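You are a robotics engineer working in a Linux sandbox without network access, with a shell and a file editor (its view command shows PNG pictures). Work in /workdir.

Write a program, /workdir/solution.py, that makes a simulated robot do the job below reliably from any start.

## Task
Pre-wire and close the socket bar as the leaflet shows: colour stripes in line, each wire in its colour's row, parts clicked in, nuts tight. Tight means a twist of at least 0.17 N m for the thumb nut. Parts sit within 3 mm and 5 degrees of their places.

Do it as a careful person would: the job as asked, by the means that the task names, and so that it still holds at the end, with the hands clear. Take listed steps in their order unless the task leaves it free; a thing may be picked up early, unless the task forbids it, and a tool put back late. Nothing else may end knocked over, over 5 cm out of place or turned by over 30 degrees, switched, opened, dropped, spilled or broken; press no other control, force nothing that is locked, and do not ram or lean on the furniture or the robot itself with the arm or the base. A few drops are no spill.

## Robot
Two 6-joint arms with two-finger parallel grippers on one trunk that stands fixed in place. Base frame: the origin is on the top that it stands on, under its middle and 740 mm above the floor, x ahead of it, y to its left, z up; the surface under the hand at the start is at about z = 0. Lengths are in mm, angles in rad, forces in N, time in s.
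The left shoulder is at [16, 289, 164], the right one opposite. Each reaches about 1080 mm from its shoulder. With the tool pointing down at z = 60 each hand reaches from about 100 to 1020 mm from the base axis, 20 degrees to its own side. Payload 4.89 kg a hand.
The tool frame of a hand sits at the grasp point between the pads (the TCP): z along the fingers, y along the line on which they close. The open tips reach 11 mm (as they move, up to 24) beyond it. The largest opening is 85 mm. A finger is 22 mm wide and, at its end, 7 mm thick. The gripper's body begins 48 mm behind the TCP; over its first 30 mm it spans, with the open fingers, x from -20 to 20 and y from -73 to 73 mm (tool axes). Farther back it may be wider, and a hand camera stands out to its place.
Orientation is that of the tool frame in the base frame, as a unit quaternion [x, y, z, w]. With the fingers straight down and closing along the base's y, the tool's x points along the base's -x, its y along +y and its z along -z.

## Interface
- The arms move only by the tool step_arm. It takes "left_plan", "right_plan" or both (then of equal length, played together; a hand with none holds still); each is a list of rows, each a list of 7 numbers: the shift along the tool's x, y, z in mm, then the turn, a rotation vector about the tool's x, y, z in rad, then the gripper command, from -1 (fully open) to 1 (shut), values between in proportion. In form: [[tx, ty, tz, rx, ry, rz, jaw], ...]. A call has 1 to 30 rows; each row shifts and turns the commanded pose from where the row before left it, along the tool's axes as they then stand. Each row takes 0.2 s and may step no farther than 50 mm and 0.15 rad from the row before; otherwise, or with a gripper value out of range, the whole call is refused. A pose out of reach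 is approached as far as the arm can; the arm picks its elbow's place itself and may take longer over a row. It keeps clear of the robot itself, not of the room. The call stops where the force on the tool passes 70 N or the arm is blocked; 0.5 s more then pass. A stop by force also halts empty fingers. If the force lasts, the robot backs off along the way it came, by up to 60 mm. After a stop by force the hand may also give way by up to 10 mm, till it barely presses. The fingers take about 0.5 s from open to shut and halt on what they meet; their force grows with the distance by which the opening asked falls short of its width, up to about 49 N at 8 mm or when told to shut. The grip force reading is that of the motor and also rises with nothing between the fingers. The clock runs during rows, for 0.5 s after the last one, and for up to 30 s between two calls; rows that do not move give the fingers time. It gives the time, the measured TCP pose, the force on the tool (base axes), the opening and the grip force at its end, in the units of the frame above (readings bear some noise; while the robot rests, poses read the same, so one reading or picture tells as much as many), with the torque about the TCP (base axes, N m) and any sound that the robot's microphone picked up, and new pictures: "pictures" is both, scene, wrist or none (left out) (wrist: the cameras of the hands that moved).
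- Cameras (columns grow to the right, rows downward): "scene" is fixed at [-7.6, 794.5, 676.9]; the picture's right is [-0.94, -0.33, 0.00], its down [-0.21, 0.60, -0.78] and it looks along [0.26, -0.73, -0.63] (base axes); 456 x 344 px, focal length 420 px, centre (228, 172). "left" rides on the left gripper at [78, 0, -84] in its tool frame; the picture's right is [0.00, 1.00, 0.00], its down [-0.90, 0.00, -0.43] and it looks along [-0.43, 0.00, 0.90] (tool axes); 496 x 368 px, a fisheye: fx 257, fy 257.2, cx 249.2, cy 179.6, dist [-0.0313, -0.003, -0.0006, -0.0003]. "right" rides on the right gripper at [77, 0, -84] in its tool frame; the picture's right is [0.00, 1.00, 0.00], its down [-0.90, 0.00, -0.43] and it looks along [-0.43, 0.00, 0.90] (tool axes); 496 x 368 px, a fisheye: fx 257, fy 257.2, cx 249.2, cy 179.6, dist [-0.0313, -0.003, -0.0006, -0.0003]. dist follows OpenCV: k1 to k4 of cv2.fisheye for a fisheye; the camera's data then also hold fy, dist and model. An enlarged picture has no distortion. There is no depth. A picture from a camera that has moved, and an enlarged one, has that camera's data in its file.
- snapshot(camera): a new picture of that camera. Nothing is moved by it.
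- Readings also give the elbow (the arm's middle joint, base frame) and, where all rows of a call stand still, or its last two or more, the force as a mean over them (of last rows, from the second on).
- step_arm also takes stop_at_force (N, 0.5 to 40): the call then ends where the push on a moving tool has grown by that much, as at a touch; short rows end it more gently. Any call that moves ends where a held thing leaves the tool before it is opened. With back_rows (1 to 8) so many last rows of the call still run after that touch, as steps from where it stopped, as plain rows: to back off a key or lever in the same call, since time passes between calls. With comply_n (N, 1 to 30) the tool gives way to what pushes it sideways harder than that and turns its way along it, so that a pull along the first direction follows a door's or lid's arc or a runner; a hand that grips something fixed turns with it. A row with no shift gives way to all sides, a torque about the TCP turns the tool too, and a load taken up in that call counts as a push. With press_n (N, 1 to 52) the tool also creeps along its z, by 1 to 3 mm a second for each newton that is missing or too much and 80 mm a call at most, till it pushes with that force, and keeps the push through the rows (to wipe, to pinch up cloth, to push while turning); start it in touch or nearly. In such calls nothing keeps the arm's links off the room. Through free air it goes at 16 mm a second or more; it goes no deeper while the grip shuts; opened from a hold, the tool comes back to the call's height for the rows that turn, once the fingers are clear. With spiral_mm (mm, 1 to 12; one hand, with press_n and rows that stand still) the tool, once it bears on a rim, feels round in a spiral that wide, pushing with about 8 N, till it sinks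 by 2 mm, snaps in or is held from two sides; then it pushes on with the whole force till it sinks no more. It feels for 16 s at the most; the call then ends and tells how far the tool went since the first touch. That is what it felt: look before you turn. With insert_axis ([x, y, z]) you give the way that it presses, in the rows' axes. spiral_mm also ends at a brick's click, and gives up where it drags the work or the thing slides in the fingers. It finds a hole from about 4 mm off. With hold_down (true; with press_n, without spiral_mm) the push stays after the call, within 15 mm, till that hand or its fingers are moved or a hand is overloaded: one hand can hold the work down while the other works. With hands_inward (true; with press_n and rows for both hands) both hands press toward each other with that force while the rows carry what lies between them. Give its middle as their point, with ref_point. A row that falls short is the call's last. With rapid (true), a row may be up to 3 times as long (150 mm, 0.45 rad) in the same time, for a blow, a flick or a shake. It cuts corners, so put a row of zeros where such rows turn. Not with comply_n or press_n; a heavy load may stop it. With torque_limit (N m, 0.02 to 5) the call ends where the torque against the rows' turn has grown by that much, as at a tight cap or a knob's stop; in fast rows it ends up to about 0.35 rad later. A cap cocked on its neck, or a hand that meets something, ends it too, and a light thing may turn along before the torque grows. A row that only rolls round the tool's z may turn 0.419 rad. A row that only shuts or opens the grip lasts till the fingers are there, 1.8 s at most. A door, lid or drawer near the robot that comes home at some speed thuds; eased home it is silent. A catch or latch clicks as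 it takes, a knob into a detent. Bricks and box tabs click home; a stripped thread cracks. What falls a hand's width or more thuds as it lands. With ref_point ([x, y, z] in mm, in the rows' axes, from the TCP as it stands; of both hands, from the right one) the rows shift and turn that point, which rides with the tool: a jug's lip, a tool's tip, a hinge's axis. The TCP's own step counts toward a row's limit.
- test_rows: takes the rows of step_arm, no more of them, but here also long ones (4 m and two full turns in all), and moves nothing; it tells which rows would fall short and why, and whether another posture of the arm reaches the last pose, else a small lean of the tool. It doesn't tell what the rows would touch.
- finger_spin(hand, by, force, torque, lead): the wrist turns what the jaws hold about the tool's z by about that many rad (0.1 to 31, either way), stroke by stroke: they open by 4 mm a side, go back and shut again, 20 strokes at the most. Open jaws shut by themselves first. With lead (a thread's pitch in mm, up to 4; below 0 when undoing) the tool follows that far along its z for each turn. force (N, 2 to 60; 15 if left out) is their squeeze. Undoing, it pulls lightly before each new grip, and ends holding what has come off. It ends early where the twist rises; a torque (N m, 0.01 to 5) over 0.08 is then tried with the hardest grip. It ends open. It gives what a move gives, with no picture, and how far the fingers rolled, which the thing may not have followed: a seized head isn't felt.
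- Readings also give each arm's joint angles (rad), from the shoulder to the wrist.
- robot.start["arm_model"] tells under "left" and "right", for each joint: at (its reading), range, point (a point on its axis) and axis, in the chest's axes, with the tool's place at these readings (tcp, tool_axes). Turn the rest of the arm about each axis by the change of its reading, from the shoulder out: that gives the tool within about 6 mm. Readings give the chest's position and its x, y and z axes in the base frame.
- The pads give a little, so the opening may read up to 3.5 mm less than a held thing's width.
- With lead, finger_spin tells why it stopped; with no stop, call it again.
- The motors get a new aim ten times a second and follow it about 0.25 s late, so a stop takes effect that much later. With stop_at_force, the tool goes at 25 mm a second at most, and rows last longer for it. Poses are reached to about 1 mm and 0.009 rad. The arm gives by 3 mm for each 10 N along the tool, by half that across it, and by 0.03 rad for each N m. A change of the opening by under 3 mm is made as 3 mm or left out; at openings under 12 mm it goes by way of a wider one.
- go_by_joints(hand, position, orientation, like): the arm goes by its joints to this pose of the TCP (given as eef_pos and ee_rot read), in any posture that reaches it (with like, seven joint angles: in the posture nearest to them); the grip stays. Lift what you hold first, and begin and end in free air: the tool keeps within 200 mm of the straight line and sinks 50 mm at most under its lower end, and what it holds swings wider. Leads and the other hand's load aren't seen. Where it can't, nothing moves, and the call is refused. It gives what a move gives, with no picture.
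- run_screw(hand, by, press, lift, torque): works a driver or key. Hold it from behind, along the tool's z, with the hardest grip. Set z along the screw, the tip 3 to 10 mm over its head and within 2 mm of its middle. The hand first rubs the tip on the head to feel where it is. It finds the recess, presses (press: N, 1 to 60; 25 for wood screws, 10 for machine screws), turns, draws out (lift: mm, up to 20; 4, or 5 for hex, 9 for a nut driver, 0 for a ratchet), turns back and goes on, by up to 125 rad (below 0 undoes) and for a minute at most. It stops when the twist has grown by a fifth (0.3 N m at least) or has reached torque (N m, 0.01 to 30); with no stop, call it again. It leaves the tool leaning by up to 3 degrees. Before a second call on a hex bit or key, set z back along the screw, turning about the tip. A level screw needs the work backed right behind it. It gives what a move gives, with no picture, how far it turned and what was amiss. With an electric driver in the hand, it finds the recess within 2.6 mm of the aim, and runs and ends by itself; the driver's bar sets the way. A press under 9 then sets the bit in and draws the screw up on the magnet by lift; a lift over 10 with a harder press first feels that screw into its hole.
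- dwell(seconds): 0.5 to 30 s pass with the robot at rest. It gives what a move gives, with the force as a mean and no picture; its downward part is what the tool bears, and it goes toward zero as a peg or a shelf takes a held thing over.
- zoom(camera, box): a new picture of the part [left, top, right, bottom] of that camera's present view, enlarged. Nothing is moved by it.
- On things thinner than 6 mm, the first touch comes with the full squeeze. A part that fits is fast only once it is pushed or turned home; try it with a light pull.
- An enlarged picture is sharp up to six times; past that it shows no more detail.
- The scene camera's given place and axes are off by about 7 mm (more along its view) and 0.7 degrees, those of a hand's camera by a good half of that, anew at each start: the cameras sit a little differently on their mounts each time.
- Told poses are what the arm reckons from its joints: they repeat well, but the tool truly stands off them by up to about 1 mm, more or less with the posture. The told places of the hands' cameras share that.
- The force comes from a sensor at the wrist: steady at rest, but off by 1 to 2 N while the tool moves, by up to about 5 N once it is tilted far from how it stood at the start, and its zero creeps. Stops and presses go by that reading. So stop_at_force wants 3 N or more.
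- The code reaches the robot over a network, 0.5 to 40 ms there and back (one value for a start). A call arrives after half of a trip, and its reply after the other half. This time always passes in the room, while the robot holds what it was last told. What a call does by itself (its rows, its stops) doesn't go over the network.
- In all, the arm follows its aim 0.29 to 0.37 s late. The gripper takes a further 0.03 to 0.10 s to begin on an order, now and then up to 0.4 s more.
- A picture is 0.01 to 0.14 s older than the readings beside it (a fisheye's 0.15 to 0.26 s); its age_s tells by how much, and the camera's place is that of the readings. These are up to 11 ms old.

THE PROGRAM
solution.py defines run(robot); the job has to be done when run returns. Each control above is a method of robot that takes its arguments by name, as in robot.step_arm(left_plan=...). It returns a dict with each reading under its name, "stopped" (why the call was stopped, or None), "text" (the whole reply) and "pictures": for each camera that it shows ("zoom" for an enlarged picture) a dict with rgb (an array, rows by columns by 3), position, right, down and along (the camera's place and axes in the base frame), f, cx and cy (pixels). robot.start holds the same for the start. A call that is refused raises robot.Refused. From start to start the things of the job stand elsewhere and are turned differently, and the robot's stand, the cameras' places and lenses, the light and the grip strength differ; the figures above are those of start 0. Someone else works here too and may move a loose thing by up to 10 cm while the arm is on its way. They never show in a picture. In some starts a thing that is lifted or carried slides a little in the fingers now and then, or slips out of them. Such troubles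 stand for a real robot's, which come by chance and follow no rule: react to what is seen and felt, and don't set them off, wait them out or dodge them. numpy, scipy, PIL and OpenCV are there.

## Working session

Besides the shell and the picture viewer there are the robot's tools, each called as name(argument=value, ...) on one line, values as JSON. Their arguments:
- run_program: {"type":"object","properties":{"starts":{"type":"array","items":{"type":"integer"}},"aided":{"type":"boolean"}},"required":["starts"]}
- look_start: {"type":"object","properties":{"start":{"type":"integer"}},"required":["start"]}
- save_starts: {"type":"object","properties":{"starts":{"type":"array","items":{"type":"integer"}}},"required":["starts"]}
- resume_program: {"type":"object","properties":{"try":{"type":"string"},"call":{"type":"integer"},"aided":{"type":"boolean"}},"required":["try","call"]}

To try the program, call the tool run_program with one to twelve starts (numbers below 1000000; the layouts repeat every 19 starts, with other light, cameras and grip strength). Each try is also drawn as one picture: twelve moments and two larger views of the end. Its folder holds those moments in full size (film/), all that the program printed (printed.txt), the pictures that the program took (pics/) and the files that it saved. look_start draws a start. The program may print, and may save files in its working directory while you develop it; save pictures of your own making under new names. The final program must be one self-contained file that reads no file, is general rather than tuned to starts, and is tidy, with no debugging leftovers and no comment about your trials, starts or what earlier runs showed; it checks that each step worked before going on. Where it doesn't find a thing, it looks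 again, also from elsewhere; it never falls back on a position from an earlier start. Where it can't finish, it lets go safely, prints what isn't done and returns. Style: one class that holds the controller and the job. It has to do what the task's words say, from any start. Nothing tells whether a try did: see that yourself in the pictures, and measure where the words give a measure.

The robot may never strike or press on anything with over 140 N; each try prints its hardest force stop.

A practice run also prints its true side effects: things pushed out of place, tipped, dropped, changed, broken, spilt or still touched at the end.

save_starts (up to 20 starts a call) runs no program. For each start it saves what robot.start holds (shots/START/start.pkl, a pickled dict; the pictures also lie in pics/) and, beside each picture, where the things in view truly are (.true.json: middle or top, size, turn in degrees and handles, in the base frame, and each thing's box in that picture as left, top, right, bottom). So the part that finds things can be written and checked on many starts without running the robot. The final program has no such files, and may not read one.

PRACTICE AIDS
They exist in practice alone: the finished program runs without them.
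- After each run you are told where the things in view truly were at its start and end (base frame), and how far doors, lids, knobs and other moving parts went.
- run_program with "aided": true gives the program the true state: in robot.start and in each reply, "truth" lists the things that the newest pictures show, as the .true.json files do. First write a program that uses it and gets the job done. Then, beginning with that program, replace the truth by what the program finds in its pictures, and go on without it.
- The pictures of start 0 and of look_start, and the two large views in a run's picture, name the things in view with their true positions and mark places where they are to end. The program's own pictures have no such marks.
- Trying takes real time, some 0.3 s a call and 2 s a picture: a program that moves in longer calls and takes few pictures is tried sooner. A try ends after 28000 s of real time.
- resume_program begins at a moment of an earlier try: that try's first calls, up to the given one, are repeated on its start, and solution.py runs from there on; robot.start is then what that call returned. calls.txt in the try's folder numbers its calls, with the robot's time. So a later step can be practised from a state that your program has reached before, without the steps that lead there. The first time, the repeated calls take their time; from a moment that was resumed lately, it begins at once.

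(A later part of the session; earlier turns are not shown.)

View /workdir/dev/a.png

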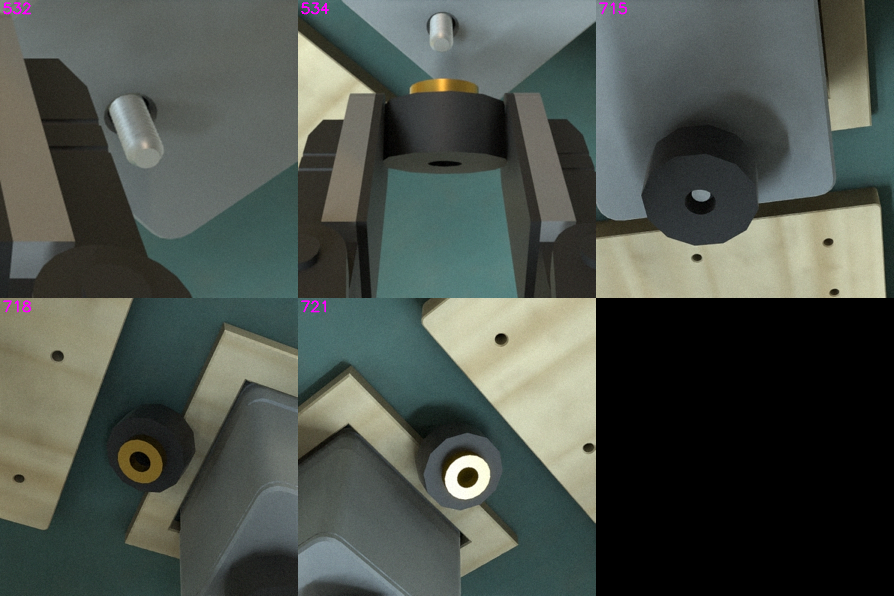

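```bash
cd /workdir && wc -l src/*.py dev/dbg.py && cat src/f_job.py
```

```text
  401 src/a_geom.py
  509 src/b_parts.py
  254 src/c_ctrl.py
  255 src/d_look.py
   79 src/e_plan.py
  321 src/f_job.py
   66 dev/dbg.py
 1885 total
    # ------------------------------------------------------------ handling

    def pick(self, part, grip, roll):
        kind = part.kind
        self.travel(shift(z=PICK_HOVER) @ part.pose @ grip.rolled(roll), opening=grip.width + FINGER_ROOM)
        self.locate(part)
        part.views, part.tried = (), (*part.tried, grip)
        tool = part.pose @ grip.rolled(roll)
        self.move(shift(z=30) @ tool, rest=1)
        if self.move(shift(z=3 * grip.shallow) @ tool, step=5, rest=1, stop_at_force=10):
            raise Retry(f"a finger met something beside the {kind.name}")
        if grip.shallow:
            self.move(shift(z=-4.5) @ tool, step=0.6, stop_at_force=4)
            self.say('floor', (self.tool() - tool)[:3, 3])
        slip = inv(self.tool()) @ tool
        self.move(opening=0)
        if not -2.5 < self.width() - grip.width < 2.5 + 15 * abs(roll):
            raise Retry(f"the {kind.name} is not between the fingers")
        self.loose.remove(part)
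        in_hand = pose(slip[:3, 3] * (1, 0, 1), rotvec_of(slip) * (0, 1, 0)) @ inv(grip.tool)
        self.held, self.grip = Part(kind, in_hand), grip

    def lift(self, part):
        """Lifts a part that has been gripped; a wire is first drawn out of its holes."""
        if part.racked:
            foot = transform(part.pose, (0, 0, CORE_LENGTH / 2)) - (0, 0, CORE_LENGTH / 2)
            self.slots.append(Part(part.kind, inv(self.bar) @ upright(foot, yaw_of(part.pose))))
        start = self.aim[self.hand]
        free = shift(*(15 * part.pose[:3, 2] if part.racked else (0, 0, 15))) @ start
        self.move(*interpolate(start, [free], 8, 0.1)[1:], shift(z=PICK_HOVER - 15) @ free, step=21)

    def release(self):
        """Lets go and draws back; returns the part as it was left."""
        part = Part(self.held.kind, self.tool() @ self.held.pose)
        self.held = None
        self.move(opening=max(13, self.grip.width + 8))
        self.move(shift(z=PICK_HOVER) @ self.aim[self.hand], step=20, rest=1)
        return part

    def feel_for_hole(self, force):
        self.move(rest=1, press_n=force, spiral_mm=3, insert_axis=(-self.aim[self.hand][2, :3]).tolist())

    def set_down(self, place):
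        """Puts the held part on the mat or into the rack."""
        part = Part(self.held.kind, self.bar @ place)
        self.travel(shift(z=35) @ part.pose @ inv(self.held.pose))
        self.sight_held()
        goal = part.pose @ inv(self.held.pose)
        self.move(shift(z=30) @ goal, shift(z=14) @ goal, step=10, rest=1, stop_at_force=10)
        self.move(shift(z=-10) @ goal, step=1, stop_at_force=4)
        self.say('setdown', (self.tool() - goal)[2, 3])
        if part.racked and (self.tool() - goal)[2, 3] > 7:
            self.feel_for_hole(5)
            if (self.tool() - goal)[2, 3] > 7:
                raise Retry(f"the {part.kind.name} does not go into the rack")
        self.move(self.tool())
        left = self.release()
        self.loose.append(part if part.racked else left)

    def lay_aside(self):
        """Lowers whatever is held, however it sits in the fingers, onto the mat."""
        spot = transform(self.bar @ shift(z=15), self.free_spot())
        tools = [upright(spot, turn) @ pose(rotvec=rotvec_of(self.tool())) for turn in ALONG + ACROSS]
        tool = max(tools, key=lambda tool: min(30, self.spare_reach(self.hand, tool)))
        self.travel(shift(z=85) @ tool, exactly=False)
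        self.move(shift(z=-85) @ self.tool(), step=3, stop_at_force=4)
        self.move(self.tool())
        self.lost = self.release().middle

    def line_up(self, seat):
        """Sights the bar past the held part, brings that over its seat and sights it too."""
        kind, views = self.held.kind, []
        above = shift(z=kind.hover) @ self.bar @ seat @ inv(self.held.pose)
        aside = 40 + 0.75 * self.grip.width if kind is BUSH else 50
        asides = [(0, 0)] if kind.is_wire and not self.grip.shallow else [(-40, aside), (-40, -aside)]
        asides = [(0, 80), (0, -80)] if kind is COVER else asides
        axes, obstacles = upright((0, 0, 0), heading_of(above)), Obstacles(self.solids())
        stations = [shift(*transform(axes, (x, y, 0))) @ above for x, y in asides]
        for tool in sorted(stations, key=lambda tool: distance(tool, self.tool())):
            while len(stations) > 1 and tool[2, 3] < 250 and self.clearance(obstacles, tool) < 14:
                tool = shift(z=10) @ tool
            self.travel(tool, exactly=False)
            views.append(self.seat_view(kind, seat))
        self.sight_bar(kind, seat, views)
        if distance(self.tool(), above) > 5:
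            self.travel(shift(z=kind.hover) @ self.bar @ seat @ inv(self.held.pose))
        self.sight_held()

    def push(self, goal, force):
        """Pushes down past goal with about a force. The arm gives outward as well."""
        bearing = self.bearing(self.hand, goal[:3, 3])
        give = np.array([OUTWARD_GIVE * np.cos(bearing), OUTWARD_GIVE * np.sin(bearing), 1 / STIFFNESS])
        self.move(shift(*-force * give) @ goal, step=2)

    def push_held(self, seat):
        """Pushes the held part on if it has entered its seat; tells whether it may be let go, which a wire
        may only once it has clicked."""
        kind, aim, goal = self.held.kind, self.aim[self.hand], self.bar @ seat @ inv(self.held.pose)
        if not (self.clicked or -8 < (self.tool() - goal)[2, 3] < kind.home):
            return False
        for force in kind.pushes:
            if not self.clicked:
                self.push(shift(z=(goal - aim)[2, 3]) @ aim, force)
        self.move(self.tool())
        return self.clicked or not kind.is_wire

    def straighten(self, seat):
        """Rights the held wire, which leans in its seat, bit by bit till it clicks."""
        goal = upright((self.bar @ seat)[:3, 3], yaw_of(self.tool() @ self.held.pose)) @ inv(self.held.pose)
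        for tool in interpolate(self.aim[self.hand], [goal], 1.2, 0.02)[1:]:
            if not self.clicked:
                self.move(tool)
        self.push_held(seat)

    def insert(self, seat):
        """Feeds the held part into its seat, unless it is a wire that sits askew in the fingers."""
        kind = self.held.kind
        for _ in range(4):
            self.line_up(seat)
            goal = self.bar @ seat @ inv(self.held.pose)
            if kind.is_wire and self.slots and angle_between(self.held.pose, inv(self.grip.tool)) > 0.12:
                return False
            self.move(shift(z=kind.hover) @ goal, shift(z=kind.entry) @ goal, step=12, rest=1)
            for height in (*range(kind.entry - 14, 14, -14), -1):
                self.say('entry', (self.tool() @ self.held.pose - goal @ self.held.pose)[:2, 3], np.degrees(rotvec_of(self.tool() @ inv(goal))))
                if self.move(shift(z=height) @ goal, step=1.5 + kind.entry / 30, rest=height > 0, stop_at_force=11):
                    break
            self.say('lowered', (self.tool() - goal)[2, 3], 'off', (self.tool() @ self.held.pose - goal @ self.held.pose)[:2, 3])
            if not (self.clicked or kind.is_wire) and (self.tool() - goal)[2, 3] > kind.home:
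                self.sight_held()
            if self.push_held(seat):
                return True
            self.feel_for_hole(20 if kind.is_wire or kind in MODULES else 9)
            self.say('spiral', (self.tool() - goal)[:3, 3], self.clicked, self.state[f"{self.hand}_moment"])
            if self.push_held(seat):
                return True
            self.move(shift(z=kind.hover) @ goal, step=15, rest=1)
        raise Retry(f"the {kind.name} does not go in")

    def press_home(self, kind, seat):
        """Presses a part that stands in its seat home with the finger tips.

        The tips curl inward under load, so they take the bush at two corners, well away from the tails.
        """
        opening, yaws = 0, ACROSS if kind.is_wire else ALONG
        if kind is BUSH:
            opening, yaws = 40, [yaw + skew for yaw in ALONG for skew in (0.58, -0.58)]
        top = transform(self.bar @ seat, (0, 0, kind.extent[1, 2] + tip_reach(opening)))
        tools = [pointing_down(top, yaw_of(self.bar) + yaw) for yaw in yaws]
        tool = min(tools, key=lambda tool: self.twist(self.hand, tool))
        self.travel(shift(z=45) @ tool, opening=opening)
        self.move(shift(z=12) @ tool, step=8, rest=1)
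        goal, latched = shift(z=-12) @ self.aim[self.hand], self.latched
        for force in (20, 30) if kind.is_wire else (25, 38, 50, 62):
            if self.latched <= latched:
                self.push(goal, force)
        self.say('pressed', (self.tool() - tool)[2, 3], self.latched - latched)
        self.move(self.tool())
        self.move(opening=opening + 13)
        self.move(shift(z=PICK_HOVER) @ tool, step=15, rest=1)

    def tighten(self, seat, height):
        """Spins down the nut whose top stands so high over its seat; tells whether it got tight."""
        nut = shift(z=height) @ self.bar @ seat
        tool = pointing_down(transform(nut, (0, 0, tip_reach(25) - 8.5)), self.bearing(self.hand, nut[:3, 3]))
        self.travel(shift(z=30) @ tool, opening=36)
        self.move(tool, step=8, rest=1)
        for _ in range(6):
            self.take_in(self.robot.finger_spin(hand=self.hand, by=31, force=15, torque=NUT_TORQUE, lead=1.0))
            self.aim[self.hand] = self.tool()
            tight = "torque" in str(self.state["stopped"])
            if tight:
                break
        self.move(shift(z=PICK_HOVER) @ self.tool(), step=15, rest=1)
        return tight

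    def sits_home(self, kind, seat):
        """Whether a look shows a part right in its seat."""
        place = self.bar @ seat
        found, share = fit([self.close_up(kind, place)], kind.shape, place, (3, 3, 1.5, 0, 0, 0.01), (2.5, 1.2, 0.6))
        self.say('check', inv(place) @ found, share)
        return share > 0.45 and distance(found, place) < 4.5

    def fasten(self, part, seat):
        """Clicks or screws home a part that has been left in its seat, and checks that it is. A wire that
        hasn't clicked is left to be mended."""
        kind = part.kind
        if kind is NUT:
            done = self.tighten(seat, (part.pose - self.bar @ seat)[2, 3]) and self.sits_home(kind, seat)
        elif kind is COVER:
            done = self.sits_home(kind, seat)
        else:
            if kind is BUSH or not (self.clicked or kind in TAILS.values()):
                self.press_home(kind, seat)
            done = self.clicked or kind.is_wire or self.unlatched() < 0
        if not done:
            self.loose.append(part)
            raise Retry(f"the {kind.name} is not home")

    # ------------------------------------------------------------ the job

    def stands_in(self, part, seat):
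        """Whether a loose part only wants fastening."""
        kind, off = part.kind, inv(self.bar @ seat) @ part.pose
        turn = wrap(yaw_of(off) * kind.turns) / kind.turns * (kind.turns < 8)
        return norm(off[:2, 3]) < 2.5 and off[2, 3] < kind.home and tilt_of(off) < 0.2 and abs(turn) < 0.08

    def advance(self, kind, seat):
        """Takes a part of a kind one move nearer to its seat; tells whether it is fitted."""
        part = self.choose(kind)
        move = self.plan(part, seat)
        if not part.views or part.views[0]["hand"] != self.hand:
            self.inspect(part, move and heading_of(part.pose @ move[0].tool))
            move = self.plan(part, seat)
        self.clicked, entered = False, self.stands_in(part, seat)
        if entered and not (kind.is_wire and move):
            self.loose.remove(part)
            self.fasten(replace(part, views=()), seat)
            return True
        if move is None:
            self.loose.remove(part)
            self.loose.insert(0, replace(part, views=()))
            raise Retry(f"the {kind.name} can't be gripped where it lies")
        grip, roll, goal, last = move
        if part.views[0]["hand"] != self.hand:
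            return False
        self.pick(part, grip, roll)
        if entered:
            self.straighten(seat)
        else:
            self.lift(part)
            if not (last and self.insert(goal)):
                self.set_down(self.slots[-1].pose if last else goal)
                return False
        part = self.release()
        self.say('released', (part.pose - self.bar @ seat)[2, 3], 'clicked', self.clicked)
        self.fasten(part, seat)
        return True

    def back_off(self):
        """Frees the hand and lifts it."""
        if not self.held:
            self.move(opening=min(85, max(self.width(), self.opening[self.hand] - FINGER_ROOM) + FINGER_ROOM))
        self.move(shift(z=np.clip(130 - self.tool()[2, 3], 0, 60)) @ self.tool(), step=20)
        if self.held:
            self.lay_aside()

    def install(self, kind, seat):
        troubled = False
        for _ in range(14):
            try:
                if troubled:
                    self.back_off()
                troubled = False
                if self.advance(kind, seat):
                    self.fitted.append(Part(kind, seat))
                    return
            except Retry as reason:
                print(f"Trying again: {reason}.")
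                self.say('RETRY', reason)
                troubled = True
        raise Failed(f"the {kind.name} could not be fitted")

    def unlatched(self):
        """How many of the fitted parts have yet to click."""
        return sum(part.kind not in (COVER, NUT) for part in self.fitted) - self.latched

    def mend(self, seat):
        """Fits the wires around a seat anew, those first that lean most, till all have clicked."""
        wires = {part: upright(part.pose[:3, 3], 0) for part in self.fitted if part.kind.is_wire and
                 (part.kind in TAILS.values() if self.lids() else distance(part.pose, seat) < 60)}
        views = wires and list(self.views_around(transform(self.bar, np.mean([part.middle for part in wires], 0)), 75))
        for part, place in wires.items():
            part.pose = inv(self.bar) @ find_lean(views, part.kind, self.bar @ place)
            self.say('wirecheck', part.kind.name, part.pose, self.unlatched())
        for part in sorted(wires, key=lambda part: -tilt_of(part.pose) * part.kind.extent[1, 2]):
            if self.unlatched() > 0:
                self.fitted.remove(part)
                self.loose.append(Part(part.kind, self.bar @ part.pose, views))
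                self.install(part.kind, wires[part])

    def prepare(self):
        self.hand = "left"
        self.swing(0.1)
        self.hand = None
        self.take_over("left")
        self.find_bar()
        self.calibrate()
        self.take_over("right")
        self.calibrate()
        self.survey()

    def open_steps(self):
        return [(kind, seat) for kind, seat in STEPS if all(distance(part.pose, seat) > 1 for part in self.fitted)]

    def assemble(self):
        for kind, seat in self.open_steps():
            self.save()
            self.say('=====', len(self.fitted), kind.name)
            unlatched = max(0, self.unlatched())
            self.install(kind, seat)
            for _ in range(3):
                if self.unlatched() > unlatched:
                    self.mend(seat)
        if self.unlatched() > 0:
            raise Failed("a wire has come loose and does not click in again")

    def run(self):
        troubles = (Failed, Retry, self.robot.Refused)
        try:
            if self.bar is None:
                self.prepare()
            self.assemble()
            print("The socket bar is assembled.")
        except troubles as reason:
            print(f"Stopped: {reason}. Not fitted:", ", ".join(kind.name for kind, _ in self.open_steps()))
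            self.say('STOPPED', reason)
            with suppress(*troubles):
                self.back_off()
        with suppress(*troubles):
            self.swing(-0.1 * SIDE[self.hand])
```

```bash
cd /workdir && cat src/e_plan.py
```

```text
    # ------------------------------------------------------------ planning

    def free_spot(self, but=None):
        """The point of the mat, in the bar's frame, that has the most room around it."""
        solids = [(inv(frame) @ self.bar, each[None]) for frame, each in self.solids(but)[2:]]

        def merit(point):
            room = min(least_gap(each, transform(frame, [point])) for frame, each in solids)
            return room - 0.05 * abs(transform(self.bar, point)[1])

        return max(product(range(-320, 340, 20), range(-140, 40, 20), [MAT_TOP]), key=merit)

    def grip_costs(self, kind, place, obstacles, seated=False, roll=0.0):
        """How awkward each pair of hand and grip is that can hold a part at a pose. A wire need only
        be held half way into the rack."""
        costs, rise = {}, 6 if Part(kind, place).racked else 1.5
        for grip in kind.grips:
            tool = place @ grip.rolled(roll)
            lean = np.pi - tilt_of(tool)
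            if lean > 1.1 or (seated and not grip.firm):
                continue
            room = gripper_boxes(grip.width + FINGER_ROOM, grip.width)
            gap = obstacles.gap(shift(z=rise * grip.shallow) @ tool, room)
            for hand in HANDS if gap > 0.3 else ():
                spare = min(self.spare_reach(hand, shift(z=z) @ tool) for z in (0, PICK_HOVER))
                if spare > -15:
                    costs[hand, grip] = (grip.cost / 2 + (20 if seated else 4) * lean + 0.5 * max(0, 4 - gap) +
                                         0.1 * max(0, 8 - gap) + 0.1 * max(0, 15 - spare) + 3 * (spare < 0) +
                                         0.1 * self.twist(hand, tool) + 0.7 * (hand != self.hand))
        return costs

    def moves(self, part, seat):
        """The ways to move a part on, cheapest first: cost, hand, grip, its roll, goal in the bar's frame,
        and whether that is the seat. Where no grip suits both ends well, the part goes by way of the mat
        or the rack."""
        kind, obstacles = part.kind, Obstacles(self.solids(part))
        here = [(key, roll, cost + 10 * abs(roll) + 3 * part.tried.count(key[1]))
                for roll in (ROLLS if kind in MODULES else (0,))
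                for key, cost in self.grip_costs(kind, part.pose, obstacles, roll=roll).items()]

        def ranked(goals):
            options = []
            for key, roll, cost in here:
                ends = [(cost + costs[key], *key, roll, goal, last) for goal, last, costs in goals
                        if key in costs and not (roll and last)]
                options += sorted(ends, key=lambda option: option[0])[:2]
            return sorted(options, key=lambda option: option[0])

        goals = seats = [(goal, True, self.grip_costs(kind, self.bar @ goal, obstacles, True))
                         for goal in kind.equal_poses(seat)]
        yield from (option for option in ranked(seats)[:12] if option[0] < 10)
        spot = self.free_spot(part)
        places = [kind.resting(spot, yaw, rest) for rest in kind.rests for yaw in ALONG + ACROSS]
        for slot in [slot for slot in self.slots if slot.kind.turns == kind.turns and kind.is_wire][-3:]:
            places += kind.equal_poses(slot.pose)
        stages = [(place, self.grip_costs(kind, self.bar @ place, obstacles)) for place in places]
        for _ in range(2):
            onward = [min((costs[key] + cost for _, _, after in goals for key, cost in after.items() if key in costs),
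                          default=np.inf) for _, costs in stages]
            goals = seats + [(place, False, {key: cost + rest + 3 for key, cost in costs.items()})
                             for (place, costs), rest in zip(stages, onward) if rest < np.inf]
        yield from sorted(ranked(goals)[:200], key=lambda option: option[0] + 3 * (option[1] != self.hand))

    def plan(self, part, seat):
        """Grip, roll, goal and finality of the best move that an arm can make, with that arm brought out."""
        reached = {}
        for cost, hand, grip, roll, goal, last in self.moves(part, seat):
            tool = part.pose @ grip.rolled(roll)
            if (hand, grip, roll) not in reached:
                self.take_over(hand)
                self.opening[hand] = grip.width + FINGER_ROOM
                reached[hand, grip, roll] = self.within_reach(tool, hover=PICK_HOVER)
            if reached[hand, grip, roll]:
                self.take_over(hand)
                if self.within_reach(tool, self.bar @ goal @ grip.tool, hover=PICK_HOVER):
                    self.say('plan', part.kind.name, hand, 'last', last, 'cost', cost, 'w', grip.width, 'lean', np.pi - tilt_of(tool), np.pi - tilt_of(goal @ grip.tool), 'roll', roll, grip.tool[:3, 3], goal)
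                    return grip, roll, goal, last
        return None
```

```bash
cd /workdir && cat src/b_parts.py
```

```text
# ---------------------------------------------------------------- the parts

@dataclass(eq=False)
class Grip:
    """A tool pose in a part's frame, and the part's width between the pads.

    A grip that isn't firm won't do for the seat; a shallow one wants the tips right on the floor.
    """
    tool: np.ndarray
    width: float
    cost: float
    firm: bool = True
    shallow: bool = False

    def rolled(self, roll):
        """The tool pose with the closing line tipped by roll; the squeeze sets a block square again."""
        pads = shift(z=tip_reach(self.width) - 6)
        return self.tool @ pads @ pose(rotvec=(roll, 0, 0)) @ inv(pads)


@dataclass(eq=False)
class Kind:
    """A sort of part.

    It has so many equal turns about z and may be laid on the faces that rests turn down. The points
    of hull span what has its shade. Its pose is uncertain by slack and is told by the ball focus. On
    the way to its seat it is sighted at the height hover, may touch from entry on, and has to go
    without force as far as home; then it is pushed with the forces of pushes till it clicks.
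    """
    name: str
    shade: str
    extent: np.ndarray
    hull: np.ndarray
    shape: Shape
    grips: list
    focus: tuple
    surround: float
    hover: float
    entry: float
    home: float
    pushes: tuple = (20, 30, 42)
    turns: int = 1
    slack: tuple = FREE
    rests: tuple = ((0, 0, 0),)

    @property
    def is_wire(self):
        return self.shade in ROWS

    def equal_poses(self, place):
        return [place @ upright((0, 0, 0), 2 * np.pi * i / self.turns) for i in range(self.turns)]

    def resting(self, place, yaw, rest):
        """Pose of the part as it lies with its middle over a point of the floor."""
        turned = pose(rotvec=rest)
        points = transform(turned, corners([self.extent]))
        return upright(place, yaw) @ shift(*-points.mean(0)[:2], -points[:, 2].min()) @ turned


@dataclass(eq=False)
class Part:
    """A part, with the close views that have measured it where it lies and the grips tried on it."""
    kind: Kind
    pose: np.ndarray
    views: tuple = ()
    tried: tuple = ()

    @property
    def racked(self):
        return self.kind.is_wire and tilt_of(self.pose) < 0.2 and self.pose[2, 3] < PLATE_TOP - 5

    @property
    def middle(self):
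        return transform(self.pose, self.kind.extent.mean(0))


def grips(centre, width, yaws, depths, offsets=(0,), cost=0.0, firm=True):
    """Grips from all sides round a closing line through centre; the tips pass it by a depth."""
    leans = np.r_[-0.13, 0.13, np.radians(np.arange(-180, 180, 15))]
    return [Grip(pointing_down(centre, yaw, lean) @ shift(offset, 0, depth - tip_reach(width)), width,
                 cost + depths.index(depth) + 0.1 * abs(offset), firm)
            for yaw, lean, depth, offset in product(yaws, leans, depths, offsets)]


def shallow_grips(height, width, yaws, leans):
    """Grips on a lying wire: only the pads' end or, with the fingers leaning, a corner passes its axis."""
    options = []
    for yaw, side, lean in product(yaws, (1, -1), np.radians(leans)):
        tool = pointing_down((0, 0, 0), yaw, side * (np.pi / 2 - lean))
        corner = transform(tool, (11 * side * np.sign(lean), 0, tip_reach(width)))
        place = transform(upright((0, 0, height), yaw), (-0.4 * side, 0, 0))
        options.append(Grip(shift(*(place - corner)) @ tool, width, 4 + 2 * (lean != 0), shallow=True))
    return options


def ring(radius, heights, count=12):
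    return np.vstack([circle(0, 0, z, radius, count)[:, :3] for z in heights])


def link_outline():
    straight, bend = HOLE_X - BEND_RADIUS, LINK_HEIGHT - BEND_RADIUS
    parts = [line((-straight, 0, LINK_HEIGHT), (straight, 0, LINK_HEIGHT), WIRE_RADIUS, 0.7)]
    angle = np.linspace(0.1, np.pi / 2 - 0.1, 8)
    sin, cos, zero = np.sin(angle), np.cos(angle), np.zeros(8)
    for s in (1, -1):
        parts += [line((s * HOLE_X, 0, CORE_LENGTH + 1.5), (s * HOLE_X, 0, bend), WIRE_RADIUS),
                  circle(s * HOLE_X, 0, CORE_LENGTH, WIRE_RADIUS, 20)]
        parts += [np.c_[s * (straight + BEND_RADIUS * sin), zero, bend + BEND_RADIUS * cos,
                        s * cos, zero, -sin, zero + r] for r in (WIRE_RADIUS, -WIRE_RADIUS)]
    return np.vstack(parts)


def link_kind(colour):
    outline = link_outline()
    legs = np.array([box((x - 1.1, x + 1.1), 1.1, (CORE_LENGTH, 16)) for x in (HOLE_X, -HOLE_X)])
    options = (grips((0, 0, 20), 27.3, ACROSS, (7, 3.7), (0, 4, -4)) +
               grips((0, 0, 24), 3.3, ALONG, (7.7,), (3.5, -3.5), cost=3) +
               shallow_grips(22.5, 27.3, ACROSS, (38, 45, 52)) + shallow_grips(18, 27.3, ACROSS, (0,)))
    return Kind(f"{colour} link", colour, box(13.65, WIRE_RADIUS, (0, 30.35)), outline[outline[:, 6] > 0][::2, :3],
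                Shape(outline, legs, colour), options, ((0, 0, 18), 24), surround=32, hover=35, entry=14, home=4,
                pushes=(20, 27), turns=2, slack=(3, 3, 0.5, 0.1, 0.005, 0.03),
                rests=((np.pi / 2, 0, 0), (-np.pi / 2, 0, 0)))


def tail_kind(colour):
    outline = np.vstack([line((0, 0, CORE_LENGTH + 1.5), (0, 0, 64), WIRE_RADIUS),
                         circle(0, 0, CORE_LENGTH, WIRE_RADIUS, 30)])
    shape = Shape(outline, np.array([box(1.1, 1.1, (CORE_LENGTH, 16))]), colour)
    options = (grips((0, 0, 60), 3.3, np.arange(8) * np.pi / 4, (15,), (0, 5, -5)) +
               grips((0, 0, 60), 3.3, ACROSS, (6,), np.arange(-8, 9, 2), cost=8) +
               shallow_grips(58, 3.3, ALONG, (38, 45, 52)) + shallow_grips(40, 3.3, ALONG, (0,)))
    hull = np.outer(np.r_[10, 10, 10:66:4, 66, 66], (0, 0, 1))
    return Kind(f"{colour} tail", colour, box(WIRE_RADIUS, WIRE_RADIUS, (0, 75)), hull, shape, options,
                ((0, 0, 35), 32), surround=32, hover=35, entry=14, home=4, pushes=(20, 27), turns=8,
                slack=(3, 3, 0.5, 0.1, 0.1, 0), rests=((0, np.pi / 2, 0),))


def module_kind(name, shade):
    outline = np.vstack([rectangle(0, y, 0, 15, 7) for y in ROWS.values()] +
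                        [circle(x, y, 0, 3.05) for y in ROWS.values() for x in (HOLE_X, -HOLE_X)])
    options = grips((0, 0, -9), 45, ALONG + ACROSS, (2.5, 0))
    for yaw in ALONG + ACROSS:
        options += grips((16 * np.cos(yaw), 16 * np.sin(yaw), -9), 45, (yaw, yaw + np.pi), (2.5,), cost=4, firm=False)
    sides = tuple(np.pi / 2 * np.array([(0, 0, 0), (1, 0, 0), (-1, 0, 0), (0, 1, 0), (0, -1, 0)]))
    shape = Shape(outline, np.array([box(22, 22, (-26, -0.5))]))
    return Kind(name, shade, box(22.5, 22.5, (-26, 0)), corners([box(22, 22, (-25.5, -0.5))]), shape,
                options, ((0, 0, 0), 34), surround=65, hover=45, entry=14, home=10.7, rests=sides)


def cover_kind():
    outline = np.vstack([rectangle(TAILS_X, 0, -0.7, 13.6, 43.5), rectangle(LABEL_X, 0, 0, 70, 30, gap=2),
                         rectangle(0, 0, -1, 272, 58, corner=6, gap=2.5)] +
                        [circle(x, 0, 0, 4.3, 24) for x in STUDS_X])
    options = (grips((22, 0, -15), 58, (np.pi,), (9,)) + grips((22, 0, -15), 58, (0,), (9,), cost=6) +
               grips((0, 0, -15), 58, ALONG, (9,), (60, -60), firm=False))
    return Kind("back cover", "white", box(136, 29, (-41, 0)), corners([box(134, 27, (-40, -1))]), Shape(outline),
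                options, ((70, 0, 0), 80), surround=130, hover=95, entry=90, home=4, pushes=())


def bush_kind():
    outline = np.vstack([rounded(-1.3, 19, 49.6, 4.4), rounded(-9, 19, 49.6, 4.4), rounded(-1.3, 5.9, 35.5, 2.95)])
    shape = Shape(outline, np.array([box(9.4, 22.5, (-8.8, -1.5)), box(7.3, 24.7, (-8.8, -1.5))]))
    options = grips((0, 0, -5), 19, ACROSS, (3.5, 0)) + grips((0, 0, -5), 50, ALONG, (3.5, 0), cost=2)
    hull = corners([box(9.3, 21, (-9, -1.3)), box(5.5, 24.6, (-9, -1.3)), box(6, 20, (-12.7, -0.3))])
    return Kind("cable bush", "black", box(9.5, 25.1, (-13, 0)), hull, shape, options, ((0, 0, -4), 36),
                surround=38, hover=52, entry=45, home=4, pushes=(), turns=2, slack=(20, 20, 2, 0.1, 0.1, 0.5),
                rests=((0, 0, 0), (0, np.pi / 2, 0), (0, -np.pi / 2, 0)))


def nut_kind():
    outline = np.vstack([circle(0, 0, -0.5, 12.2, 60), circle(0, 0, -11, 12.2, 60), circle(0, 0, -0.3, 3.25, 30),
                         line((0, 0, -10), (0, 0, -1), 12.2), line((0, 0, -14.5), (0, 0, -11.5), 4.8, 0.5),
                         circle(0, 0, -15, 4.8, 24)])
    body = np.array([box(11.8 * np.cos(a), 11.8 * np.sin(a), (-10.8, -0.7)) for a in np.linspace(0.2, 1.37, 5)] +
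                    [box(3.2, 3.2, (-14.8, -11))])
    options = grips((0, 0, -5.5), 24.8, np.arange(8) * np.pi / 4, (6, 2))
    return Kind("thumb nut", "black", box(12.4, 12.4, (-15, 0)), ring(12, (-10.8, -0.3)), Shape(outline, body),
                options, ((0, 0, -6), 24), surround=22, hover=42, entry=16, home=10, pushes=(), turns=8,
                slack=(5, 5, 2, 0.1, 0.1, 0), rests=((0, 0, 0), (0, np.pi / 2, 0)))


ALONG, ACROSS = (0.0, np.pi), (np.pi / 2, -np.pi / 2)
ROLLS = (0, 0.12, -0.12, 0.24, -0.24)
MODULES = SWITCH, SOCKET = module_kind("switch module", "black"), module_kind("socket module", "white")
LINKS = {colour: link_kind(colour) for colour in ROWS}
TAILS = {colour: tail_kind(colour) for colour in ROWS}
COVER, BUSH, NUT = cover_kind(), bush_kind(), nut_kind()

PATCHES = Shape(np.vstack([rectangle(PATCH_X, y, 0, 14, 9) for y in ROWS.values()]))
PLATE = Shape(np.vstack([PATCHES.outline, rectangle(0, 0, 0, 271.4, 57.2, 4, 3),
                         rectangle(0, 0, 0, 191.2, 46.2, 3, 3)]))
TAIL_ENDS = Shape(np.vstack([part for y in ROWS.values() for part in (
    line((TAILS_X, y, 47), (TAILS_X, y, 69), WIRE_RADIUS), line((TAILS_X, y, 73), (TAILS_X, y, 79), CORE_RADIUS))]))
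STUDS = Shape(np.vstack([part for x in STUDS_X for part in (
    line((x, 0, 43), (x, 0, STUD_HEIGHT - 2), 3.0, 0.5), circle(x, 0, STUD_HEIGHT, 2.0, 24))]))

# The work board and what stands behind it, in the bar's frame.
TABLE = box(900, 900, (-100, -PLATE_TOP))
MAT = box(380, (-195, 105), (-PLATE_TOP, MAT_TOP))
JIG = box(150, 41.5, (MAT_TOP, -3))
RACK = box((-365, -176), (-42, 83), (MAT_TOP, RACK_TOP))
FRAME = box(136, 29, (MAT_TOP, 0))
LEAFLET = (pose((20, LEAFLET_Y, -PLATE_TOP), (0.464, 0, 0)), box(240, (-80, 0), (0, 296)))
FIXTURES = [(np.eye(4), each) for each in (TABLE, MAT, JIG, RACK, FRAME)] + [LEAFLET]
FIXTURES += [(shift(x), box(3, 3, (0, STUD_HEIGHT))) for x in STUDS_X]

# The leaflet's steps. The first link of each colour stands next to a tail in the rack and can only
# be gripped flat, which takes free rows beside its seat. No other link has more than one neighbour.
LINK_ORDER = (("green", 48), ("red", 0), ("blue", -48), ("green", 0), ("green", -48),
              ("red", 48), ("red", -48), ("blue", 48), ("blue", 0))
STEPS = [(SWITCH if x == WINDOWS_X[0] else SOCKET, shift(x, 0, MODULE_TOP)) for x in WINDOWS_X]
STEPS += [(LINKS[colour], shift(x, ROWS[colour], MODULE_TOP - HOLE_DEPTH)) for colour, x in LINK_ORDER]
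STEPS += [(TAILS[colour], shift(TAILS_X, y, MODULE_TOP - HOLE_DEPTH)) for colour, y in ROWS.items()]
STEPS += [(COVER, shift(z=COVER_TOP)), (BUSH, shift(TAILS_X, 0, BUSH_TOP))]
STEPS += [(NUT, shift(x, 0, NUT_TOP)) for x in STUDS_X]


class Obstacles:
    """Boxes, each with its pose, that the gripper has to keep clear of."""

    def __init__(self, solids):
        self.inverses = np.array([inv(frame) for frame, _ in solids])
        self.boxes = np.array([each for _, each in solids])
        self.points = np.vstack([transform(frame, edge_points(each)) for frame, each in solids])

    def gap(self, tool, boxes):
        points = transform(tool, corners(boxes))
        points = points @ self.inverses[:, :3, :3].transpose(0, 2, 1) + self.inverses[:, None, :3, 3]
        near = self.points[norm(self.points - tool[:3, 3], axis=1) < 170]
        return min(least_gap(self.boxes, points), least_gap(boxes, transform(inv(tool), near)))


# ---------------------------------------------------------------- telling parts in a picture

def floor_at(bar, point):
    """The point of the table, mat, jig or rack that lies under a point."""
    x, y, _ = transform(inv(bar), point)
    tops = [each[1, 2] for each in (MAT, JIG, RACK) if np.all((each[0, :2] < (x, y)) & ((x, y) < each[1, :2]))]
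    return transform(bar, (x, y, max(tops, default=-PLATE_TOP)))


def tones(image):
    """Brightness, greenness and warmth, each against that of the mat."""
    values = np.log(cv2.blur(image, (3, 3)) + 8) @ np.array([[1, 1, 1], [-1.5, 3, -1.5], [3, 0, -3]]).T / 3
    mat = values[(values[..., 1] > 0.1) & (values[..., 2] < -0.1)]
    return np.moveaxis(values - (np.median(mat, 0) if len(mat) > 200 else (4.6, 0.17, -0.33)), -1, 0)


def spots(view, plane, radius, masks, smallest, largest):
    """Middle, direction and area of the whole patches on a plane that masks picks by their tones."""
    cell = max(0.4, pixel_size(view, plane[:3, 3]))
    image, grid = rectify(view, plane, (radius, radius), cell)
    disc = cv2.getStructuringElement(cv2.MORPH_ELLIPSE, (int(7 / cell) | 1,) * 2)
    unseen = np.pad(image[1:-1, 1:-1, 0] == 0, 1, constant_values=True).astype(np.uint8)
    for mask in masks(*tones(image)):
        mask = cv2.morphologyEx(binary_fill_holes(mask & ~unseen).astype(np.uint8), cv2.MORPH_OPEN, disc)
        for cells in blobs(mask | cv2.dilate(unseen, disc), grid, smallest, largest):
            points = transform(plane, cells)
            x, y = np.linalg.eigh(np.cov(points[:, :2].T))[1][:, 1]
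            yield points.mean(0), np.arctan2(y, x), len(cells) * cell ** 2


def find_stripes(view, plane, radius, cell):
    """Poses on a plane of every red, green and blue triple of stripes or patches."""
    image, grid = rectify(view, plane, (radius, radius), cell)
    reds, blues = ([cells.mean(0) for cells in blobs(colour_strength(image, c) > 0.9, grid, 30, 260)]
                   for c in ("red", "blue"))
    found = []
    for red, blue in product(reds, blues):
        middle, across = (red + blue) / 2, red - blue
        between = sample(view["rgb"], project(view, transform(plane, [[middle]])))
        if 22 < norm(across) < 38 and colour_strength(between, "green").item() > 0.5:
            found.append(plane @ upright(middle, np.arctan2(-across[0], across[1])))
    return found


def find_plate(view, point, radius):
    """Pose of the frame's plate, whose patches are sought around a point, or None."""
    fits = [fit([view], PLATE, patches @ shift(-PATCH_X), LEVEL, (4.0, 2.0, 1.0))
            for patches in find_stripes(view, shift(*point), radius, 0.8)]
    return max([(None, 0.55), *fits], key=lambda result: result[1])[0]


def refine(views, kind, guess, reach=3.0, level=False):
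    """Pose and share of a part that lies near guess; it is set level if it is nearly so."""
    finest = max(0.6, pixel_size(views[0], guess[:3, 3]))
    reaches, focus = np.geomspace(reach, finest, 4), shift(*kind.focus[0])
    if tilt_of(guess) > 0.2:
        return fit(views, kind.shape, guess, (2, 2, 2, 0.1, 0.1, 0.1 * (kind.turns < 8)), reaches, focus)
    if kind.is_wire:
        return fit(views, kind.shape, guess, kind.slack, reaches)
    if not level:
        guess, share = fit(views, kind.shape, guess, kind.slack, reaches, focus)
        if tilt_of(guess) > 0.08:
            return guess, share
    guess = upright((guess @ focus)[:3, 3], yaw_of(guess)) @ inv(focus)
    return fit(views, kind.shape, guess, (*kind.slack[:3], 0, 0, kind.slack[5]), reaches[0 if level else 2:], focus)


def beside(guess, radius):
    """A pose, and six more in a ring around it."""
    return [guess] + [shift(radius * np.cos(a), radius * np.sin(a)) @ guess for a in np.arange(6) * np.pi / 3]


def leaning(guess, angle):
    """A pose, and six more that lean away from it."""
    return [guess] + [guess @ pose(rotvec=angle * each) for each in circle(0, 0, 0, 1, 6)[:, 3:6]]


def best_fit(attempt, guesses, enough=0.82):
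    """The best pose and share that attempt gives for the guesses, of which the first is the likeliest."""
    best = attempt(guesses[0])
    bound = best[1] + 0.08
    for guess in guesses[1:]:
        if best[1] < enough:
            result = attempt(guess)
            if result[1] > max(bound, best[1]):
                best = result
    return best


def find_modules(view, ground, radius):
    for guess in find_stripes(view, ground @ shift(z=24), radius, 0.7):
        body = transform(guess, [[(x, y, 0) for x in (-19, 0, 19) for y in (-7.5, 7.5)]])
        bright = tones(view["rgb"].astype(np.float32))[0].astype(np.float32)
        yield Part(SWITCH if np.median(sample(bright, project(view, body))) < 0.2 else SOCKET, guess)


def find_cover(view, ground, radius):
    """The cover is told by its white label on a grey body, and its direction by the dark slot."""
    def white(bright, _, warm):
        return [(bright > level) & (warm < 0.45) for level in (0.5, 0.6, 0.7)]

    def tone(guess, xs):
        points = transform(guess, [[(x, y, 0) for x in xs for y in (-13, -8, 8, 13)]])
        return np.median(sample(toned, project(view, points)), 1)[0]

    toned = np.dstack(tones(view["rgb"].astype(np.float32))).astype(np.float32)
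    for middle, yaw, _ in spots(view, ground @ shift(z=COVER_TOP), radius, white, 1500, 2700):
        for guess in (upright(middle, yaw + turn) @ shift(-LABEL_X) for turn in ALONG):
            near, far, slot = tone(guess, (35, 60, 105)), tone(guess, (-70, -90)), tone(guess, (TAILS_X,))
            grey = min(near[0], far[0]) > 0.2 and max(near[1], far[1]) < -0.06 and np.abs(near - far).max() < 0.3
            if grey and slot[0] < near[0] - 0.4 and in_sight(view, transform(guess, [(TAILS_X + 10, 0, 0)])).all():
                found, share = fit([view], COVER.shape, guess, LEVEL, (4.0, 2.0, 1.0), shift(LABEL_X))
                if share > 0.5:
                    yield Part(COVER, found)


def find_black_parts(view, ground, radius):
    def black(bright, green, warm):
        return [(bright < -0.1) & (green < -0.075) & (warm < 0.55)]

    for middle, yaw, area in spots(view, ground @ shift(z=9), radius, black, 180, 1700):
        kind = NUT if area < 800 else BUSH
        yield Part(kind, kind.resting(middle - (0, 0, 9), yaw + np.pi / 2, kind.rests[0]))


def wire_tint(view, colour):
    """How much each pixel stands out from its surroundings in a wire's colour."""
    cell = pixel_size(view, view["point"])
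    tint = np.clip(colour_strength(cv2.GaussianBlur(view["rgb"], (0, 0), max(0.8, 0.45 / cell)), colour), 0, 2)
    return np.minimum(cv2.morphologyEx(tint, cv2.MORPH_TOPHAT, np.ones((int(9 / cell) | 1,) * 2, np.uint8)), 1.2)


def find_standing_wires(views, bar):
    """The wires that stand in the rack."""
    xs, ys = (np.arange(*span) for span in RACK.T[:2])
    feet = np.stack(np.meshgrid(xs, ys, [RACK_TOP - CORE_LENGTH]), -1)[:, :, 0]
    link = [(x, 0, LINK_HEIGHT) for x in (-7, -2, 2, 7)] + [(x, 0, z) for x in (-HOLE_X, HOLE_X) for z in (14, 21)]
    tail = [(0, 0, z) for z in range(13, 65, 7)]
    leans = list(product(np.linspace(-0.07, 0.07, 5), np.linspace(-0.07, 0.07, 5), [0]))
    found = []
    for colour in ROWS:
        tints = [wire_tint(view, colour) for view in views]
        for kind, spine, turns, count in ((LINKS[colour], link, leans[2::5], 3), (TAILS[colour], tail, leans, 1)):
            scores = np.array([np.min([
                np.mean([sample(tint, project(view, transform(bar, feet + point)))
                         for point in transform(pose(rotvec=lean), spine)], 0)
                for view, tint in zip(views, tints)], 0) for lean in turns])
            for _ in range(count):
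                for part in found:
                    scores[:, norm(transform(bar, feet) - part.pose[:3, 3], axis=2) < 28] = 0
                lean, row, column = np.unravel_index(scores.argmax(), scores.shape)
                if scores.max() > 0.42:
                    guess = bar @ pose(feet[row, column], turns[lean])
                    found.append(Part(kind, refine(views, kind, guess, 2.0)[0]))
    return found


def find_lean(views, kind, place):
    """Pose of a wire whose tips are at a place, from which it may lean."""
    leans = np.array(list(product(np.linspace(-0.15, 0.15, 61), np.linspace(-0.15, 0.15, 61), [0])))
    points, scores = transform(place, kind.hull + kind.hull[:, 2:] * leans[:, None]), 0
    for view in views:
        tints = sample(wire_tint(view, kind.shade), project(view, points))
        scores += tints[:, in_sight(view, transform(place, kind.hull))].sum(1)
    x, y, _ = leans[scores >= 0.8 * scores.max()].mean(0)
    return place @ pose(rotvec=(-y, x, 0))


# ---------------------------------------------------------------- parts that may lie in any way

def shade_masks(view, shade):
    """The pixels that surely have a part's shade, and those that may have it in poor light."""
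    if shade in ROWS:
        return [wire_tint(view, shade) > level for level in (0.7, 0.5)]
    bright, green, warm = tones(view["rgb"].astype(np.float32))
    grey = (green < -0.075) & (warm < 0.55)
    if shade == "black":
        masks = grey & (bright < -0.05), grey & (bright < 0.2) | (bright < -0.7)
    else:
        masks = grey & (bright > 0.55) & (warm < 0.41), grey & (bright > -0.4)
    return [binary_fill_holes(mask) for mask in masks]


def find_strays(view, kind, alike, others):
    """The pixels of each patch that may be a part, the nearest to the view's aim first.

    What the solids alike cover is left out. A patch is given with and without what the others cover.
    """
    fingers = [(tool, each) for tool, boxes in view["solids"][:1] for each in boxes]
    free = shade_masks(view, kind.shade)[0] & ~covered_by(view, alike + fingers)
    cell, pixels = pixel_size(view, view["point"]), np.dstack(np.indices(free.shape)[::-1])
    disc = cv2.getStructuringElement(cv2.MORPH_ELLIPSE, (int(7 / cell) | 1,) * 2)
    face, found = np.prod(np.sort(np.ptp(kind.extent, axis=0))[1:]) / cell ** 2, []
    for handicap, mask in ((0, free & ~covered_by(view, others)), (10, free)):
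        mask = cv2.morphologyEx(mask.astype(np.uint8), cv2.MORPH_CLOSE if kind.is_wire else cv2.MORPH_OPEN, disc)
        found += [(cell * norm(patch.mean(0) - project(view, view["point"])) + handicap, patch)
                  for patch in blobs(mask, pixels, (0.06 if kind.is_wire else 0.2) * face, 2.5 * face)]
    return [patch for _, patch in sorted(found, key=lambda each: each[0])]


def misfit_of(views, kind, alike=(), others=()):
    """A function that tells for stacks of hull points how far they lie off a part's shade in the
    views, and how far the nearest stray patch juts out beyond them. The shade counts for less where
    a solid alike accounts for it, and its lack where another one may hide the part."""
    def away(mask):
        return cv2.distanceTransform((~mask).astype(np.uint8), cv2.DIST_L2, 5)

    directions, fields = circle(0, 0, 0, 1)[:, :2].T, []
    for view in views:
        mask, cell = shade_masks(view, kind.shade)[1], pixel_size(view, view["point"])
        field = np.minimum(cell * away(mask & ~covered_by(view, alike)), cell * away(mask) + 0.8)
        field = np.minimum(field, np.where(covered_by(view, others), 2.5, 99)).astype(np.float32)
        spans = [(patch @ directions).max(0) for patch in find_strays(view, kind, list(alike), others)]
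        fields.append((view, cell, np.log1p(field) - np.float32(np.log(100)), spans[0] if spans else -np.inf))

    def misfit(points):
        off = jutting = 0
        for view, cell, field, span in fields:
            pixels = project(view, points)
            off += sample(field, pixels).mean(-1) + np.log(100)
            beyond = cell * (span - (pixels @ directions).max(-2)) - (2 if kind.is_wire else 0.7)
            jutting += np.log1p(np.maximum(beyond, 0)).mean(-1)
        return np.array([off, jutting]) / len(views)

    return misfit


def find_module_tops(views, kind, point):
    """Rough poses of the modules near a point whose stripes two views show at the same place."""
    pairs = []
    for ground in (shift(*point) @ shift(z=z) for z in range(-30, 12, 4)):
        seen = [[part.pose for part in find_modules(view, ground, 45) if part.kind is kind] for view in views]
        pairs += [(distance(a, b), a) for first, second in combinations(seen, 2) for a, b in product(first, second)]
    return [top for apart, top in sorted(pairs, key=lambda pair: pair[0]) if apart < 5]


def search_pose(misfit, kind, centre):
    """The pose of a part near centre with the least misfit, climbed to from many turns."""
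    random, middle = np.random.default_rng(0), kind.hull.mean(0)
    turns = Rotation.random(400, random_state=0).as_matrix()
    places, costs = np.tile(centre, (400, 1)), np.full(400, np.inf)
    for count, spread in enumerate(np.geomspace(10, 0.15, 240)):
        scale = spread * random.random((400, 1))
        spin = scale * random.normal(size=(400, 3)) / norm(kind.hull - middle, axis=1).max()
        new_turns = Rotation.from_rotvec(spin).as_matrix() @ turns
        new_places = places + scale * random.normal(size=(400, 3))
        new_costs = misfit((kind.hull - middle) @ new_turns.transpose(0, 2, 1) + new_places[:, None]).sum(0)
        better = new_costs < costs
        turns[better], places[better], costs[better] = new_turns[better], new_places[better], new_costs[better]
        if count % 40 == 39:
            kept = np.tile(costs.argsort()[:100], 4)
            turns, places, costs = turns[kept], places[kept], costs[kept]
    found = shift(*places[0])
    found[:3, :3] = turns[0]
    return found @ shift(*-middle), costs[0]


def settle_pose(views, kind, rough):
    """Pose and share of a part whose hull lies at rough; its marks tell which way round it is."""
    middle = shift(*kind.hull.mean(0))
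    turns = [(0, 0, 0)] if kind in LINKS.values() else [(0, 0, 0), (np.pi, 0, 0)]
    turns += [(0, np.pi, 0), (0, 0, np.pi)] if kind is COVER else []
    guesses = [rough @ middle @ pose(rotvec=turn) @ inv(middle) for turn in turns]
    if kind.turns == 8:
        guesses = [guess @ upright((0, 0, 0), np.arctan2(guess[2, 1], guess[2, 0])) for guess in guesses]
    if kind in MODULES:
        marked = [face for guess, view in product(guesses, views) if transform(inv(guess), view["pose"][:3, 3])[2] > 40
                  for face in find_stripes(view, guess, 30, 0.5)]
        if not marked:
            return min(guesses, key=lambda guess: max(transform(inv(guess), view["pose"][:3, 3])[2]
                                                      for view in views)), 0.0
        guesses = marked[:1]
    if kind in TAILS.values():
        guesses = [max(guesses, key=lambda guess: guess[2, 2])]
    return max((refine(views, kind, guess) for guess in guesses), key=lambda result: result[1])
```

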